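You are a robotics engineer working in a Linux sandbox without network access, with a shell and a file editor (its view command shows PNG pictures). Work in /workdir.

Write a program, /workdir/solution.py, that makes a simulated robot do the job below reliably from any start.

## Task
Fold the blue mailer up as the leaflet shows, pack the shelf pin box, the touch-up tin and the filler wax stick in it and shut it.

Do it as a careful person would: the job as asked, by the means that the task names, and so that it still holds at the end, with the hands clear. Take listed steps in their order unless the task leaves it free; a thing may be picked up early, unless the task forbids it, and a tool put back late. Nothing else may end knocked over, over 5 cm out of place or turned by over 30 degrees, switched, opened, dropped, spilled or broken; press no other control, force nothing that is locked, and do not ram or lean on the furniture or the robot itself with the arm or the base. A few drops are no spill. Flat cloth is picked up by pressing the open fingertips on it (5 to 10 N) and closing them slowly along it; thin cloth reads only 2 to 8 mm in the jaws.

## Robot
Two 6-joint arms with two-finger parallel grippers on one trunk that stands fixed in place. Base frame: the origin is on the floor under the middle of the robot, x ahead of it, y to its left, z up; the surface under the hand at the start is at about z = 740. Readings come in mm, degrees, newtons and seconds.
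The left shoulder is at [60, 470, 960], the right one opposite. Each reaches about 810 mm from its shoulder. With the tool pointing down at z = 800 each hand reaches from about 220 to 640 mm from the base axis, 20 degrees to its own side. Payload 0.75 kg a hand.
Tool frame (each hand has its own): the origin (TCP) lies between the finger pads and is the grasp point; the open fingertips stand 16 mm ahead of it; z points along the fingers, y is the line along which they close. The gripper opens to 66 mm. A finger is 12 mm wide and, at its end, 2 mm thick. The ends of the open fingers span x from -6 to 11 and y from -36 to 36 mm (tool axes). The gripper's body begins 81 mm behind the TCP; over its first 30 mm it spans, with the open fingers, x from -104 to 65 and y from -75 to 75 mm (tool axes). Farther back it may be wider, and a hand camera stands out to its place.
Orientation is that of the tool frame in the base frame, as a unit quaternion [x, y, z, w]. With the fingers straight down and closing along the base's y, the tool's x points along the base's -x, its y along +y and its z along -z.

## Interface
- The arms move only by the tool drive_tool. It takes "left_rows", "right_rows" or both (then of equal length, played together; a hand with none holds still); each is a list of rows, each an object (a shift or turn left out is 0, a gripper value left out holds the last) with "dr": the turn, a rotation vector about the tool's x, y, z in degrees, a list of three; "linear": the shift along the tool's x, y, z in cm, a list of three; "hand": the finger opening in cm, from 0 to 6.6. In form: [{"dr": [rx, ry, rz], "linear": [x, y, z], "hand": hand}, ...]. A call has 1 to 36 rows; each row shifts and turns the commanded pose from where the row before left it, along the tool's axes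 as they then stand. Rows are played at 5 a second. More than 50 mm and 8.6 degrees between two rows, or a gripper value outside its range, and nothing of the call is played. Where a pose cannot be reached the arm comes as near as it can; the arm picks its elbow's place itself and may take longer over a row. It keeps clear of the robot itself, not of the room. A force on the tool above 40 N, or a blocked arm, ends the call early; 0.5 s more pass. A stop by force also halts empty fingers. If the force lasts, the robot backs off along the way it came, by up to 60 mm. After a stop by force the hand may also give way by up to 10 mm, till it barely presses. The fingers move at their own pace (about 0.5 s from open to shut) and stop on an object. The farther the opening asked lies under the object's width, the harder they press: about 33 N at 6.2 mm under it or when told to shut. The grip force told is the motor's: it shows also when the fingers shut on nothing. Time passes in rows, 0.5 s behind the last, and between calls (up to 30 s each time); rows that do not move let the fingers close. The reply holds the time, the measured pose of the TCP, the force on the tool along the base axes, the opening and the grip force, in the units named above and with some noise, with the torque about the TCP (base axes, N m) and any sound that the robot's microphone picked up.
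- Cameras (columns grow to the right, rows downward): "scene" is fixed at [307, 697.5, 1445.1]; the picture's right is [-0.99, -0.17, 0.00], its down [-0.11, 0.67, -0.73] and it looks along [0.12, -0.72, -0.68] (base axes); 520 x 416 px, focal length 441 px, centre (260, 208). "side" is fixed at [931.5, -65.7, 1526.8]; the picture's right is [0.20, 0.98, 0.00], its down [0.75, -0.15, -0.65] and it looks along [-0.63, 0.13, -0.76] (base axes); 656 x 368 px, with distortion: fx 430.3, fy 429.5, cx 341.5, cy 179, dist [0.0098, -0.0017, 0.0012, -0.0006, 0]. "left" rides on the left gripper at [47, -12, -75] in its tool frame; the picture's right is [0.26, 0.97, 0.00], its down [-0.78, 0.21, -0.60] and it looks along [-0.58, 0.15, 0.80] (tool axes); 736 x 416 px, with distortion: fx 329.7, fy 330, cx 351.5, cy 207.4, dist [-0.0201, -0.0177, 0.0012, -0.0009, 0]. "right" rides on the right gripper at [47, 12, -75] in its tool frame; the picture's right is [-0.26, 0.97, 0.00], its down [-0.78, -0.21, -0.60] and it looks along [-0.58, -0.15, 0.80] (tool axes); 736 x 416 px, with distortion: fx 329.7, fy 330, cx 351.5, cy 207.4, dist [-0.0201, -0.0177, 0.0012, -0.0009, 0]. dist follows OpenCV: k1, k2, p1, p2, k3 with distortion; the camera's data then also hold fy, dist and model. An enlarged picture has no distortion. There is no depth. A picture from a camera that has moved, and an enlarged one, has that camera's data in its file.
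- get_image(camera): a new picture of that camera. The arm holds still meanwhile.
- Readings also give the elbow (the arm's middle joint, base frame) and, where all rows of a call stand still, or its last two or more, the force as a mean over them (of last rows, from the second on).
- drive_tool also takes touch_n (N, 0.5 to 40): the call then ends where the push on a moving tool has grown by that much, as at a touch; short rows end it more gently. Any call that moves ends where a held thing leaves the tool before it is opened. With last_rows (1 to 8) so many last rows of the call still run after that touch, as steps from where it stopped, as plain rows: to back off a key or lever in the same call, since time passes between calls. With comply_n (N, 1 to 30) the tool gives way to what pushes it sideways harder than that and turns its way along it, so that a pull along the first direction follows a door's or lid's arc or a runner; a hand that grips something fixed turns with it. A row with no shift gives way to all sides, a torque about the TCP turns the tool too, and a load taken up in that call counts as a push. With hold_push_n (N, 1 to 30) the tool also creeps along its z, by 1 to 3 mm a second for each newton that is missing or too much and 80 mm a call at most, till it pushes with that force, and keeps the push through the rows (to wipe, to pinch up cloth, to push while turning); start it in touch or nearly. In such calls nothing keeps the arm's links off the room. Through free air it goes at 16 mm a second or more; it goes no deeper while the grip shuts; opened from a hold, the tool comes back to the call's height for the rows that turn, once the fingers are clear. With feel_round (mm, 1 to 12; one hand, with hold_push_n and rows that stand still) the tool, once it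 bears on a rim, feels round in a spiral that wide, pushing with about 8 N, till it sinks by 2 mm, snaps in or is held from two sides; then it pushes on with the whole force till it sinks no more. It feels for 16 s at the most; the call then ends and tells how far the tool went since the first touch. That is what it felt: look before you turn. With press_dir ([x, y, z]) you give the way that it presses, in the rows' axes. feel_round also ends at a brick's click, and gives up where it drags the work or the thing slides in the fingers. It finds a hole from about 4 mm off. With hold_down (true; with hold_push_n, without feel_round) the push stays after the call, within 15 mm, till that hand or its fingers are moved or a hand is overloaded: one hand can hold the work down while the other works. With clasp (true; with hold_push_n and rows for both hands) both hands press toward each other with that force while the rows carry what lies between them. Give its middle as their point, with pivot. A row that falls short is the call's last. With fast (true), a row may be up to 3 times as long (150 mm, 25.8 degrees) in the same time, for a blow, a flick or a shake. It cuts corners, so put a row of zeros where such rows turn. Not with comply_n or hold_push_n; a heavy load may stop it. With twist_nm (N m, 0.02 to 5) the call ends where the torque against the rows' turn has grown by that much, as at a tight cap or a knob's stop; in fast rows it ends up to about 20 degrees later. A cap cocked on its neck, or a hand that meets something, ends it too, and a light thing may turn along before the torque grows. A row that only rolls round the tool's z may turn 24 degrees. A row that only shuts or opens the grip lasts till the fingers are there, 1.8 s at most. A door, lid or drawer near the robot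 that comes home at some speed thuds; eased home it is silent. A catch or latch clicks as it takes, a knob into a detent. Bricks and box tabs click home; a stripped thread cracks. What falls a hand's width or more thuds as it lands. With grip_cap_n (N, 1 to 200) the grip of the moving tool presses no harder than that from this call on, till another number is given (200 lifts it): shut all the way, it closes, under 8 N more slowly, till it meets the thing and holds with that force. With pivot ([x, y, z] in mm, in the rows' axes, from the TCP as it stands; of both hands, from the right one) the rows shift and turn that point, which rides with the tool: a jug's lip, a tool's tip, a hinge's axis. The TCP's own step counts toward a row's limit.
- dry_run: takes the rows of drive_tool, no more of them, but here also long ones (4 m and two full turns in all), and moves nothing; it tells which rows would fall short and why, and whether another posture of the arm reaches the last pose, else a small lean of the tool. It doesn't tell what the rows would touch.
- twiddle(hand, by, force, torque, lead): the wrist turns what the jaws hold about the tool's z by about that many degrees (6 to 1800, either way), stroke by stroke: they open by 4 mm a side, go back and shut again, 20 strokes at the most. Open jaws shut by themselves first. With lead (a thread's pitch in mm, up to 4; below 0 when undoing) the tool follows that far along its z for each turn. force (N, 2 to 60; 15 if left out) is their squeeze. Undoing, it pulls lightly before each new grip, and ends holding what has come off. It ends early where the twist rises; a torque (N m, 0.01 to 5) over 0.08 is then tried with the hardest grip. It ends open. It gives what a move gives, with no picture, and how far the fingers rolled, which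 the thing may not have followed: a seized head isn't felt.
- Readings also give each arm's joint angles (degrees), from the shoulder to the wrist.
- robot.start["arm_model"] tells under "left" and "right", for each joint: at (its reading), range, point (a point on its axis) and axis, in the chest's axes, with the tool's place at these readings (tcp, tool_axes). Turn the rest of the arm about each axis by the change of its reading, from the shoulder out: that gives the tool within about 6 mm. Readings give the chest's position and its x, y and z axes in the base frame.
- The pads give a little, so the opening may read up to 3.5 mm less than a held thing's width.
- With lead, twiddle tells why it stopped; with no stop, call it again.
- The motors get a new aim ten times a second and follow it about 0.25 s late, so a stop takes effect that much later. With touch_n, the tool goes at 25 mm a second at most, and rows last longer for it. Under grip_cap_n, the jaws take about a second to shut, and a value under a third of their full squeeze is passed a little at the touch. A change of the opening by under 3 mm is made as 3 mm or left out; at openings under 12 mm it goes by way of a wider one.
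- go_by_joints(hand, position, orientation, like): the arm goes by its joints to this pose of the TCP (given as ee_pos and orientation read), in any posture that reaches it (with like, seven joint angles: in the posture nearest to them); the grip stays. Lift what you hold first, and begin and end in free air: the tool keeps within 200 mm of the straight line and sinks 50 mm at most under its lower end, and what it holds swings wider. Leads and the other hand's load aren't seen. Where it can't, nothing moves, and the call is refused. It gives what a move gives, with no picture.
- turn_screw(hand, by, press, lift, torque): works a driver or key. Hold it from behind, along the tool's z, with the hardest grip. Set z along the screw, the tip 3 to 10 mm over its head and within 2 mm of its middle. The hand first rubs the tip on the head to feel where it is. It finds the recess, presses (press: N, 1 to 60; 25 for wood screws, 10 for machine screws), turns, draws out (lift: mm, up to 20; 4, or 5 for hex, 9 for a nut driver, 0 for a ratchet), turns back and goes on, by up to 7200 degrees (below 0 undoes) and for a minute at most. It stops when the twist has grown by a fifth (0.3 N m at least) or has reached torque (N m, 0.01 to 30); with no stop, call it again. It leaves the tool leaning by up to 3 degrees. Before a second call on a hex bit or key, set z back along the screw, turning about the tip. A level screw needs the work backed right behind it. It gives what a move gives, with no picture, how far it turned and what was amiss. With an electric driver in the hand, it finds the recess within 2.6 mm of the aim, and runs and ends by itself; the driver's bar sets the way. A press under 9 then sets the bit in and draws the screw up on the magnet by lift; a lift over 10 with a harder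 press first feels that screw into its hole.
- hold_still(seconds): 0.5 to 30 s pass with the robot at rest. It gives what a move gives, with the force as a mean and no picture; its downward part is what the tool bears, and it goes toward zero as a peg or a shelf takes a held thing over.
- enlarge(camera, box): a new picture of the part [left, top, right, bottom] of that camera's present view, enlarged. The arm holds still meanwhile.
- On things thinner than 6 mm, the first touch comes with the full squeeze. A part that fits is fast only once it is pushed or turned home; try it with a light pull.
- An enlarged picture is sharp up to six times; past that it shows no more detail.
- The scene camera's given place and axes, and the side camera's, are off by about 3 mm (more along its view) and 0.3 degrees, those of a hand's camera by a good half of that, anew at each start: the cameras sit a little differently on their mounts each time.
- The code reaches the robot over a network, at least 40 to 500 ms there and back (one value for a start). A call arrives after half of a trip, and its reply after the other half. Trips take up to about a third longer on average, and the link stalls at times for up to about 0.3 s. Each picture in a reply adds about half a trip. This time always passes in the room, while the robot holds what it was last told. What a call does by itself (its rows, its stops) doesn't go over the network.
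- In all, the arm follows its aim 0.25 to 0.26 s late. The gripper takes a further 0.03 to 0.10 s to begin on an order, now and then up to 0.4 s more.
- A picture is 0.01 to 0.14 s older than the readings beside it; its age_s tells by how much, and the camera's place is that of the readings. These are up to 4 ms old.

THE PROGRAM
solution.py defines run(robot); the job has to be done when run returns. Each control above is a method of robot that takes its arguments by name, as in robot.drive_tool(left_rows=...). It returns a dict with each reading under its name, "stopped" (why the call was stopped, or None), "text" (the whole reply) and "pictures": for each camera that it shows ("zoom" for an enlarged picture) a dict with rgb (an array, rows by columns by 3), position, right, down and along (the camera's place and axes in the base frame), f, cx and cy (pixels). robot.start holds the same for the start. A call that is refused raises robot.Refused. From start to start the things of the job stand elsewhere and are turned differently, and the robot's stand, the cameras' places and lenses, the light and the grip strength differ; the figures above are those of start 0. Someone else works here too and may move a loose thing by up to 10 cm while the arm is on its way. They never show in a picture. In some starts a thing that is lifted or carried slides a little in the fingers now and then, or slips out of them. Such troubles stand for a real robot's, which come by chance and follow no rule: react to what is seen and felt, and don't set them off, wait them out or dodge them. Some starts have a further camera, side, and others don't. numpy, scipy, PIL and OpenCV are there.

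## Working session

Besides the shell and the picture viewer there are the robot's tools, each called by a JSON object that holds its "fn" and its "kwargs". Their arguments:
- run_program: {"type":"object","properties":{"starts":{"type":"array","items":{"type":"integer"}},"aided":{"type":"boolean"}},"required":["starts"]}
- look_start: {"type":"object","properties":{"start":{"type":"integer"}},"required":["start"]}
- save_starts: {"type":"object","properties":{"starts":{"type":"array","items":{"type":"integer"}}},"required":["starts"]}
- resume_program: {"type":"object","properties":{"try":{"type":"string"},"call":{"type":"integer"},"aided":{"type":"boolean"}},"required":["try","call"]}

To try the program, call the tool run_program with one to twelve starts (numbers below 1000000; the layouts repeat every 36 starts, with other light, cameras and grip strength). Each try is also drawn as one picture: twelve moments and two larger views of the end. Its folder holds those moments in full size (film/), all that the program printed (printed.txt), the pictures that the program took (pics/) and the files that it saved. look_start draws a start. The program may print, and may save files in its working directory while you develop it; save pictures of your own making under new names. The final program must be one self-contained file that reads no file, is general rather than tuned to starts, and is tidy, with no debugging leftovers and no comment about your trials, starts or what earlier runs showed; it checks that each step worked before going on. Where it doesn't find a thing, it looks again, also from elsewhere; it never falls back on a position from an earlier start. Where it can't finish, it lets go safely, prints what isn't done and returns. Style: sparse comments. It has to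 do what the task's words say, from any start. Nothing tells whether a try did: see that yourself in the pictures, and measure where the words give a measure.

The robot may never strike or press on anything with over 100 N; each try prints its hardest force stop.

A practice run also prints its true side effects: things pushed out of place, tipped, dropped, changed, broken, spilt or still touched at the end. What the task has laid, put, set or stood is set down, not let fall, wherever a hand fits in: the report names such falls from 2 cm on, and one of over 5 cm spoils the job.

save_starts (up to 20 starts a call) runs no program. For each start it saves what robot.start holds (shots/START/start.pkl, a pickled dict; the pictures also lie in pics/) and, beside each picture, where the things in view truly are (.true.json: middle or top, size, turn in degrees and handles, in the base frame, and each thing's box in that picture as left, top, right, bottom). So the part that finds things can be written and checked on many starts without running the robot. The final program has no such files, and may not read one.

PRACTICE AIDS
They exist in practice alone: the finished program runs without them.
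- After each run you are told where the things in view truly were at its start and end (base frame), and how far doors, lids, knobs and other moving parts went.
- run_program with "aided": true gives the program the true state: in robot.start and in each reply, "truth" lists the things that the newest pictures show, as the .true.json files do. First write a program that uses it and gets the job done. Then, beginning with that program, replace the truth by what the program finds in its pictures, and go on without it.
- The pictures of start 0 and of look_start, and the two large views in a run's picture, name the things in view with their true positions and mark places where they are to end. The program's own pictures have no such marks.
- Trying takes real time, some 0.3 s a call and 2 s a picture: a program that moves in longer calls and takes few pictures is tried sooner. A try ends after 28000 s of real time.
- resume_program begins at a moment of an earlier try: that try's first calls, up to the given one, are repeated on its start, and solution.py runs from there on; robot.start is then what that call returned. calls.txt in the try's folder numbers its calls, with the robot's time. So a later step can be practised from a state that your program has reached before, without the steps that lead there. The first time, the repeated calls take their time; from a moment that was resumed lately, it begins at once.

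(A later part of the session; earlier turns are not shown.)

```bash
cd /workdir; cat runs/009_start2/log.txt; cat solution.py
```

```text
5 search [355.  55. 740.  -9.] 0.9
7 fit [355.8  54.  740.   -7.9] 0.96 891 T [355.0, 51.0, 741.0] -8.0 tilt0 
8 left miss [ 1.   0.3 -1. ] dq [-16  20  -6   2  -6  -3]
9    view True [ 3.3  1.9 -2.4] [ 0.3 -1.2 -1.1]
10 left miss [ 0.4 -1.4  2.2] dq [  4 -23 -11  -1 -12   0]
11    view True [-0.4 -0.1 -0.5] [-0.2  0.   0.1]
13 left miss [-0.4  0.1 -0.4] dq [ -6  -5  20  14 -14  -3]
14    view True [-3.2 -2.5 -0.5] [ 0.2  0.  -0.1]
16 left miss [ 0.6 -0.9  1.7] dq [  3  -3 -25   8   6 -31]
17    view True [ 0.1 -1.8 -0.7] [ 0.   0.2 -0.2]
18 left miss [-1.1  0.3 -0.8] dq [ -3  -1  26  19  -4 -10]
19    view True [-0.3 -0.5 -0.1] [ 0.2 -0.1  0.2]
20 left miss [-1.  -0.2 -0.7] dq [ 19   5   2 -21  21  20]
21    view True [-0.4  0.6  0. ] [-0.1 -0.1 -0. ]
22 left miss [-1.2 -0.6  0.4] dq [15 -6  0  6 11  8]
23    view True [-0.1 -0.5 -0.1] [0.  0.1 0.1]
25 left miss [-0.6 -0.8  1.2] dq [ -4 -28  14   6  21 -38]
26    view True [-0.5  1.4  0.8] [ 0.2 -0.1  0.1]
26 left [0.9 1.  0.9 0.9 1.  1.  1.  0.9] [ 0.4 -0.1 -0.5 -1.3 -0.3 -0.2 -2.7  2.2 -1.7  0.1  0.4 -0.   0.4  2.8  2.2 -0.1 -0.  -0. ] [[ 17. 100.  50.  21.  26.  29.]
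 [  0.  17.   8.  24.  30.   1.]]
29 right miss [ 0.4 -0.1  1.2] dq [ 13 -27  18 -43 -28  31]
30    view True [5.5 1.8 2.9] [-2.5 -1.4  1.7]
31 right miss [ 0.3 -0.6  0. ] dq [ -2  -2   1 -12  14  16]
32    view True [-0.9 -2.3 -0.7] [0.3 0.2 0.3]
33 right miss [ 1.1  0.9 -1.2] dq [  8  36 -36 -11   0  25]
34    view True [-1.2 -0.6 -0.9] [-0.1  0.1  0.1]
35 right miss [ 0.4  0.9 -0.6] dq [  2  20 -23   8   0  -2]
36    view True [-0.2  0.8  0.9] [-0.1 -0.1 -0. ]
37 right miss [-0.5 -0.1 -1.3] dq [  5  14   2 -11  -3 -31]
38    view True [ 0.2 -0.2 -0.9] [ 0.  -0.1  0.1]
40 right miss [ 0.8  0.5 -1.2] dq [-14  26 -25  42  -3 -19]
41    view True [ 1.3 -0.8 -0. ] [ 0.2  0.2 -0.1]
43 right miss [1.5 0.9 0.3] dq [ -1  23 -43 -22  12  29]
44    view True [ 0.1  0.1 -0.2] [-0. -0.  0.]
46 right miss [0.  0.1 0.8] dq [ 29 -40 -10 -45 -14  40]
47    view True [-1.3 -1.1  0.7] [-0.1 -0.  -0. ]
47 right [1.  1.  1.  0.9 1.  0.9 1.  0.9] [ 1.  -0.  -0.2 -2.9  1.3  0.1  5.7  3.9 -0.8 -0.   0.2  0.  -0.1 -1.1 -2.2 -0.  -0.   0. ] [[ 18. 109.  40.  20.  14.   8.]
 [  0.  17.   7.  37.  33.  -2.]]
49 STATE cal
50 above tip [ -0.1  -0.2 102.1] F [-4.6  7.8  0.9] T [355.0, 51.0, 741.0] -8.0 tilt0 
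51 15 tip [-0.2 -1.1 17.4] F [ 1.4 -2.   2.9] T [355.0, 51.0, 741.0] -8.0 tilt0 
52 6 tip [-0.3 -1.3  8.6] F [ 1.6 -3.6  2.3] T [355.0, 51.0, 741.0] -8.0 tilt0 
53 4N tip [-2.1  0.9  2.3] F [ 2.6 -1.7  6.8] T [355.0, 51.0, 741.0] -8.0 tilt0 
54 8N tip [-2.   1.   2.2] F [ 1.3 -0.5 14.5] T [355.0, 51.0, 741.0] -8.0 tilt0 
55 0.33 tip [ -0.1 -11.8   2. ] F [-5.2 11.8 13.5] T [355.0, 40.0, 741.0] -6.0 tilt0 
56 0.66 tip [ -0.5 -30.1   2. ] F [-4.3 11.3 11.6] T [354.0, 22.0, 741.0] -5.0 tilt0 
57 1 tip [ -1.3 -48.    1.8] F [-4.8 13.1 12.6] T [352.0, 6.0, 742.0] -4.0 tilt0 
58 up tip [ -3.3 -56.4  31.9] F [ 1.3 -2.8 -3.9] T [351.0, 5.0, 742.0] -3.0 tilt0 
59 STATE drag
import sys; sys.path.insert(0,'/workdir/dev')
from dv import *
from job import *
def run(robot):
    spy=Spy(robot); j=Job(spy); j.start(); spy.save('cal',j)
    h=j.left
    def sh(t): spy.log(t,'tip',apply(inv(j.origin()),apply(h.pose(),[2,0,16])),'F',h.force,spy.state())
    R=lean(-60,10); 
    j.swing(h,tip_at(R,j.at(0,0,100))); sh('above')
    j.move(h,tip_at(R,j.at(0,0,15))); sh('15')
    j.move(h,tip_at(R,j.at(0,0,6)),speed=5); sh('6')
    j.move(h,tip_at(R,j.at(0,0,3)),push=[0,0,-4],speed=5); sh('4N')
    j.move(h,tip_at(R,j.at(0,0,3)),push=[0,0,-8],speed=5); sh('8N')
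    O=j.origin(); G=frame(np.eye(3),[345,0,740]); P=tip_at(R,j.at(0,0,3))
    for t in (0.33,0.66,1):
        j.move(h,blend(O,G,t)@inv(O)@P,push=[0,0,-8],speed=8); sh(t)
    j.move(h,frame(np.eye(3),[0,0,30])@G@inv(O)@P,speed=8); sh('up')
    j.park(h); spy.save('drag',j)
```

```bash
cd /workdir/dev; cat core.py
```

```text
import cv2
import numpy as np
from scipy.ndimage import gaussian_filter, map_coordinates
from scipy.spatial import ConvexHull
from scipy.spatial.transform import Rotation

inv, norm = np.linalg.inv, np.linalg.norm
HANDS = ('left', 'right')
SIGN = {'left': 1, 'right': -1}


def vec(*a):
    return np.array(a, float)


def unit(v):
    return np.asarray(v, float) / norm(v)


def spin(w):
    return cv2.Rodrigues(np.asarray(w, float))[0]


def rot(axis, deg):
    return spin(unit(axis) * np.radians(deg))


def rotvec(R):
    return Rotation.from_matrix(R).as_rotvec()


def frame(R, p):
    M = np.eye(4)
    M[:3, :3], M[:3, 3] = R, p
    return M


def about(axis, point, deg):
    R = rot(axis, deg)
    return frame(R, point - R @ point)


def apply(M, X):
    return np.asarray(X, float) @ M[:3, :3].T + M[:3, 3]


# ---------------------------------------------------------------- the blank
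# Blank axes: u towards the lid, v to the left, w up; origin under the middle of the floor panel.

def blank_panels():
    def both(half):
        return half + [(u, -v) for u, v in half[::-1]]

    notch = [(-115.3 + 10.6 * np.sin(a), 10.8 * np.cos(a)) for a in np.radians([0, 30, 60, 85])]
    corner = [(255.7 + 19 * np.sin(a), 58.7 + 19 * np.cos(a)) for a in np.radians([0, 22, 45, 68, 90])]
    ear = [(57.3, 90), (57.3, 137), (60.3, 140.2), (97.3, 140.2), (111.7, 115.3), (113.3, 90)]
    wing = [(117.7, 82), (121, 92.7), (125.7, 101), (133.3, 111), (143.3, 121), (162, 134.3),
            (194.7, 134.3), (213, 82)]
    table = [('floor', None, (0, 0), (1, 0), both([(-54, 93.3), (54, 93.3)]), []),
             ('front', 'floor', (-54, 0), (0, 1), both([(-54, 91), (-115.3, 91)] + notch), range(1, 10)),
             ('back', 'floor', (54, 0), (0, -1), both([(54, 91), (114.8, 91)]), []),
             ('lid', 'back', (114.8, 0), (0, -1), both([(114.8, 83.2), (219.1, 83.2)]), []),
             ('tuck', 'lid', (219.1, 0), (0, -1), both([(219.1, 77.7)] + corner), range(11))]
    for hand, s in SIGN.items():
        side = [('front ear', 'front', 90, [(-u, v) for u, v in ear], range(5)),
                ('back ear', 'back', 90, ear, range(5)),
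                ('wing', 'lid', 82, wing, range(7)),
                ('outer', 'floor', 93.3, [(-55.6, 93.3), (-55.6, 154.3), (55.6, 154.3), (55.6, 93.3)], [0, 2]),
                ('top', hand + ' outer', 154.3, [(-51.7, 154.3), (-51.7, 161.1), (51.7, 161.1), (51.7, 154.3)], []),
                ('inner', hand + ' top', 161.1,
                 [(-51.7, 161.1), (-48.7, 220.7), (48.7, 220.7), (51.7, 161.1)], range(3))]
        for name, parent, v0, outline, cut in side:
            table.append((hand + ' ' + name, parent, (0, s * v0), (s, 0), [(u, s * v) for u, v in outline], cut))
    return table


class Blank:
    """Rigid panels on hinges, with points along their cut edges."""

    def __init__(self):
        table = blank_panels()
        self.names = [t[0] for t in table]
        self.index = {n: i for i, n in enumerate(self.names)}
        self.parent = [self.index.get(t[1], -1) for t in table]
        self.pivot = np.array([(*t[2], 1.5) for t in table])
        self.axis = np.array([(*t[3], 0.) for t in table])
        self.outline = [np.array(t[4], float) for t in table]
        self.sides = [ConvexHull(o).equations for o in self.outline]
        self.moved_by = np.eye(len(table), dtype=bool)
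        for i, p in enumerate(self.parent[1:], 1):
            self.moved_by[i] |= self.moved_by[p]
        cuts = []
        for i, (o, t) in enumerate(zip(self.outline, table)):
            turn = np.sign(np.sum(o[:, 0] * np.roll(o[:, 1], -1) - o[:, 1] * np.roll(o[:, 0], -1)))
            cuts += [(i, o[k], o[k + 1], turn) for k in t[5]]
        for su in (1, -1):
            for sv in (1, -1):
                o = np.array([(17, 84.7), (39.7, 84.7), (39.7, 89.3), (17, 89.3)]) * (su, sv)
                cuts += [(0, o[k], o[(k + 1) % 4], -su * sv) for k in range(4)]
        rows = []
        for i, a, b, turn in cuts:
            along, length = unit(b - a), norm(b - a)
            n = max(1, round(length / 4))
            for s in (np.arange(n) + 0.5) / n:
                rows.append((i, *(a + s * (b - a)), along[1] * turn, -along[0] * turn))
        rows = np.array(rows)
        self.panel, self.point, self.out = rows[:, 0].astype(int), rows[:, 1:3], rows[:, 3:]

    def frames(self, pose, angles):
        F = [frame(rot([0, 0, 1], pose[3]), pose[:3])]
        for i in range(1, len(self.names)):
            F.append(F[self.parent[i]] @ about(self.axis[i], self.pivot[i], angles[i]))
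        return np.array(F)

    def hits(self, F, eye, X):
        """Where the rays from eye through X meet each panel (1 is at X, inf is a miss)."""
        t = np.full((len(F), len(X)), np.inf)
        for i, M in enumerate(F):
            e, d = apply(inv(M), eye), (X - eye) @ M[:3, :3]
            with np.errstate(divide='ignore', invalid='ignore'):
                s = (1.5 - e[2]) / d[:, 2]
                q = e[:2] + s[:, None] * d[:, :2]
                inside = (q @ self.sides[i][:, :2].T + self.sides[i][:, 2]).max(1) < 0
            t[i] = np.where(inside & (s > 0), s, np.inf)
        return t


BLANK = Blank()


# ---------------------------------------------------------------- the arms

def cuboid(x0, x1, y0, y1, z0, z1):
    return np.array([(x, y, z) for x in (x0, x1) for y in (y0, y1) for z in (z0, z1)], float)


def gripper_parts(gap):
    """Corner points of the gripper's convex parts, in tool axes."""
    sections = [(16, -4, 8, -1, 2), (-36, -24, 24, 4, 23), (-54, -31, 28, 6, 26), (-73, -19, 17, 8, 26)]
    parts = [np.array([(x, s * (gap / 2 + y), z) for z, x0, x1, y0, y1 in sections
                       for x in (x0, x1) for y in (y0, y1)], float) for s in (1, -1)]
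    return parts + [cuboid(-42, 16, -76, 76, -100, -73), cuboid(-42, 22, -25, 25, -200, -100),
                    cuboid(-108, -42, -23, 23, -125, -85), cuboid(16, 65, -25, 25, -100, -70)]


class Arm:
    def __init__(self, model, chest):
        used = [i for i, a in enumerate(model['axis']) if norm(a) > 0.5]
        self.used = used
        self.zero = np.array(model['at'], float)[used]
        self.range = np.array(model['range'], float)[used]
        self.point = np.array(model['point'], float)[used] + chest
        self.axis = np.array([unit(model['axis'][i]) for i in used])
        U, _, V = np.linalg.svd(np.array(model['tool_axes'], float).T)
        self.tool = frame(U @ V, np.array(model['tcp']) + chest)

    def chain(self, q):
        """The tool's pose and the joints' axes and places."""
        M, axes, points = np.eye(4), [], []
        for a, p, turn in zip(self.axis, self.point, q - self.zero):
            axes.append(M[:3, :3] @ a)
            points.append(apply(M, p))
            M = M @ about(a, p, turn)
        return M @ self.tool, np.array(axes), np.array(points)

    def solve(self, P, q=None):
        """Joint angles for the pose P (the nearest to q, if given) and the miss in mm."""
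        fresh = q is None
        q = np.array(self.zero if fresh else q, float)
        for _ in range(60):
            M, axes, points = self.chain(q)
            e = np.r_[P[:3, 3] - M[:3, 3], 200 * rotvec(P[:3, :3] @ M[:3, :3].T)]
            if norm(e) < 0.02:
                break
            J = np.hstack([np.cross(axes, M[:3, 3] - points), 200 * axes]).T
            step = np.degrees(np.linalg.solve(J.T @ J + 30 * np.eye(6), J.T @ e))
            q += step / max(1, abs(step).max() / 20)
            q[2] = max(q[2], self.range[2, 0] + 14)
        if fresh:
            if q[4] < 0:
                q[3:] = q[3] + 180, -q[4], q[5] + 180
            return self.solve(P, (q + 180) % 360 - 180)
        return q, norm(e)

    def weight_torque(self, q):
        M, axes, p = self.chain(q)
        masses = [(1, 0.8, 0.3 * p[1] + 0.7 * p[2]), (2, 0.3, (p[2] + p[3]) / 2), (3, 0.4, (p[3] + p[4]) / 2),
                  (5, 0.96, apply(M, [-15, 0, -95]))]
        torque = np.zeros(6)
        for last, mass, centre in masses:
            k = slice(last + 1)
            torque[k] += np.sum(axes[k] * np.cross(centre - p[k], [0, 0, -0.00981 * mass]), 1)
        return torque


# ---------------------------------------------------------------- pictures

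class View:
    def __init__(self, picture):
        U, _, V = np.linalg.svd(np.array([picture[k] for k in ('right', 'down', 'along')], float).T)
        self.pose = frame(U @ V, picture['position'])
        self.f = vec(picture['f'], picture.get('fy', picture['f']))
        self.centre = vec(picture['cx'], picture['cy']) - 0.5
        self.dist = np.array(picture.get('dist', np.zeros(5)), float)
        self.rgb = gaussian_filter(np.asarray(picture['rgb'], np.float32), (0.7, 0.7, 0))
        self.size = vec(*self.rgb.shape[1::-1])
        red, green, blue = np.moveaxis(self.rgb, 2, 0)
        self.blue = blue - red
        self.hue = self.blue / (red + green + blue + 30)
        self.slope = np.gradient(self.blue)[::-1]
        self.hidden = np.zeros(self.blue.shape, np.uint8)

    def project(self, X):
        c = (X - self.pose[:3, 3]) @ self.pose[:3, :3]
        p = np.clip(c[..., :2] / np.maximum(c[..., 2:], 1), -40, 40)
        k1, k2, p1, p2, _ = self.dist
        x, y = p[..., 0], p[..., 1]
        r2 = np.minimum(x * x + y * y, 2.2)
        k = 1 + k1 * r2 + k2 * r2 * r2
        p = np.stack([x * k + 2 * p1 * x * y + p2 * (r2 + 2 * x * x),
                      y * k + 2 * p2 * x * y + p1 * (r2 + 2 * y * y)], -1)
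        return p * self.f + self.centre

    def depth(self, X):
        return (X - self.pose[:3, 3]) @ self.pose[:3, 2]

    def sample(self, image, p, order=1):
        return map_coordinates(image, [p[..., 1], p[..., 0]], order=order, mode='nearest')

    def hide(self, parts, margin):
        mask = np.zeros_like(self.hidden)
        for X in parts:
            d = self.depth(X) - 8
            front, behind = X[d > 0], X[d <= 0]
            if len(front):
                s = (d[d > 0, None] / (d[d > 0, None] - d[d <= 0]))[..., None]
                X = np.vstack([front, (front[:, None] * (1 - s) + behind * s).reshape(-1, 3)])
                cv2.fillConvexPoly(mask, cv2.convexHull(self.project(X).astype(np.int32)), 1)
        self.hidden |= cv2.dilate(mask, np.ones((2 * margin + 1,) * 2, np.uint8))

    def shows(self, p):
        return np.all((p > 2) & (p < self.size - 3), -1) & (self.sample(self.hidden, p, 0) == 0)


def edge_points(view, F):
    """The blank's cut edges that should show as blue against something else."""
    eye, M = view.pose[:3, 3], F[BLANK.panel]
    face = np.einsum('ni,ni->n', M[:, :3, 2], eye - M[:, :3, 3]) - 1.5
    local = np.c_[BLANK.point, np.where(face > 0, 3., 0.)]
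    X = np.einsum('nij,nj->ni', M[:, :3, :3], local) + M[:, :3, 3]
    out = np.einsum('nij,nj->ni', M[:, :3, :2], BLANK.out)
    p, dist = view.project(X), norm(eye - X, axis=1)
    along = view.project(X + np.cross(M[:, :3, 2], out)) - p
    n = np.c_[along[:, 1], -along[:, 0]] / (norm(along, axis=1)[:, None] + 1e-9)
    n *= np.sign(np.sum(n * (view.project(X + out) - p), 1))[:, None]
    keep = np.flatnonzero(view.shows(p) & (view.depth(X) > 30) & (abs(face) > 0.15 * dist))
    X, out, p, n, dist, panel = X[keep], out[keep], p[keep], n[keep], dist[keep], BLANK.panel[keep]
    own = (panel, np.arange(len(X)))
    t = BLANK.hits(F, eye, X - out)
    t[own] = np.inf
    seen = t.min(0, initial=np.inf) > 1 - 2 / dist
    t = BLANK.hits(F, eye, X + 3 * out)
    t[own] = np.inf
    seen &= t.min(0, initial=np.inf) > 1 - 2 / dist
    clear = np.isinf(t.min(0, initial=np.inf))
    rim = 3 * np.sum(out * (eye - X), 1) / dist * view.f[0] / dist
    use = seen & (clear | (rim > 1.5))
    return X[use], p[use], n[use], panel[use]


def find_edges(view, p, n, reach):
    """How far along n the blue ends, and whether it does."""
    s = np.arange(-reach - 3, reach + 3.1, 0.5)
    q = p[:, None] + s[:, None] * n[:, None]
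    gx, gy = (view.sample(g, q) for g in view.slope)
    fall = -(gx * n[:, :1] + gy * n[:, 1:])
    hue, shown = view.sample(view.hue, q), view.shows(q)
    inner, outer = np.roll(hue, 5, 1), np.minimum(np.roll(hue, -2, 1), np.roll(hue, -4, 1))
    good = (inner > 0.1) & (outer < 0.75 * inner) & (fall > 0.9 * np.hypot(gx, gy)) & (fall > 2.5)
    good &= (fall >= np.roll(fall, 1, 1)) & (fall > np.roll(fall, -1, 1)) & (abs(s) <= reach)
    good &= np.roll(shown, 5, 1) & np.roll(shown, -5, 1)
    score = np.where(good, np.minimum(fall, 10) / (1 + (1.5 * s / reach) ** 2), 0)
    k, i = np.clip(score.argmax(1), 1, len(s) - 2), np.arange(len(p))
    a, b, c = fall[i, k - 1], fall[i, k], fall[i, k + 1]
    return s[k] + 0.25 * (c - a) / np.maximum(2 * b - a - c, 1e-6), score[i, k] > 0


def edge_gradient(view, X, p, n):
    """Pixels along n for each mm that X moves along the base axes."""
    return np.stack([np.sum((view.project(X + 0.1 * e) - p) * n, 1) / 0.1 for e in np.eye(3)], 1)


def shifted(M, twist):
    return frame(spin(twist[3:]) @ M[:3, :3], M[:3, 3] + twist[:3])
```

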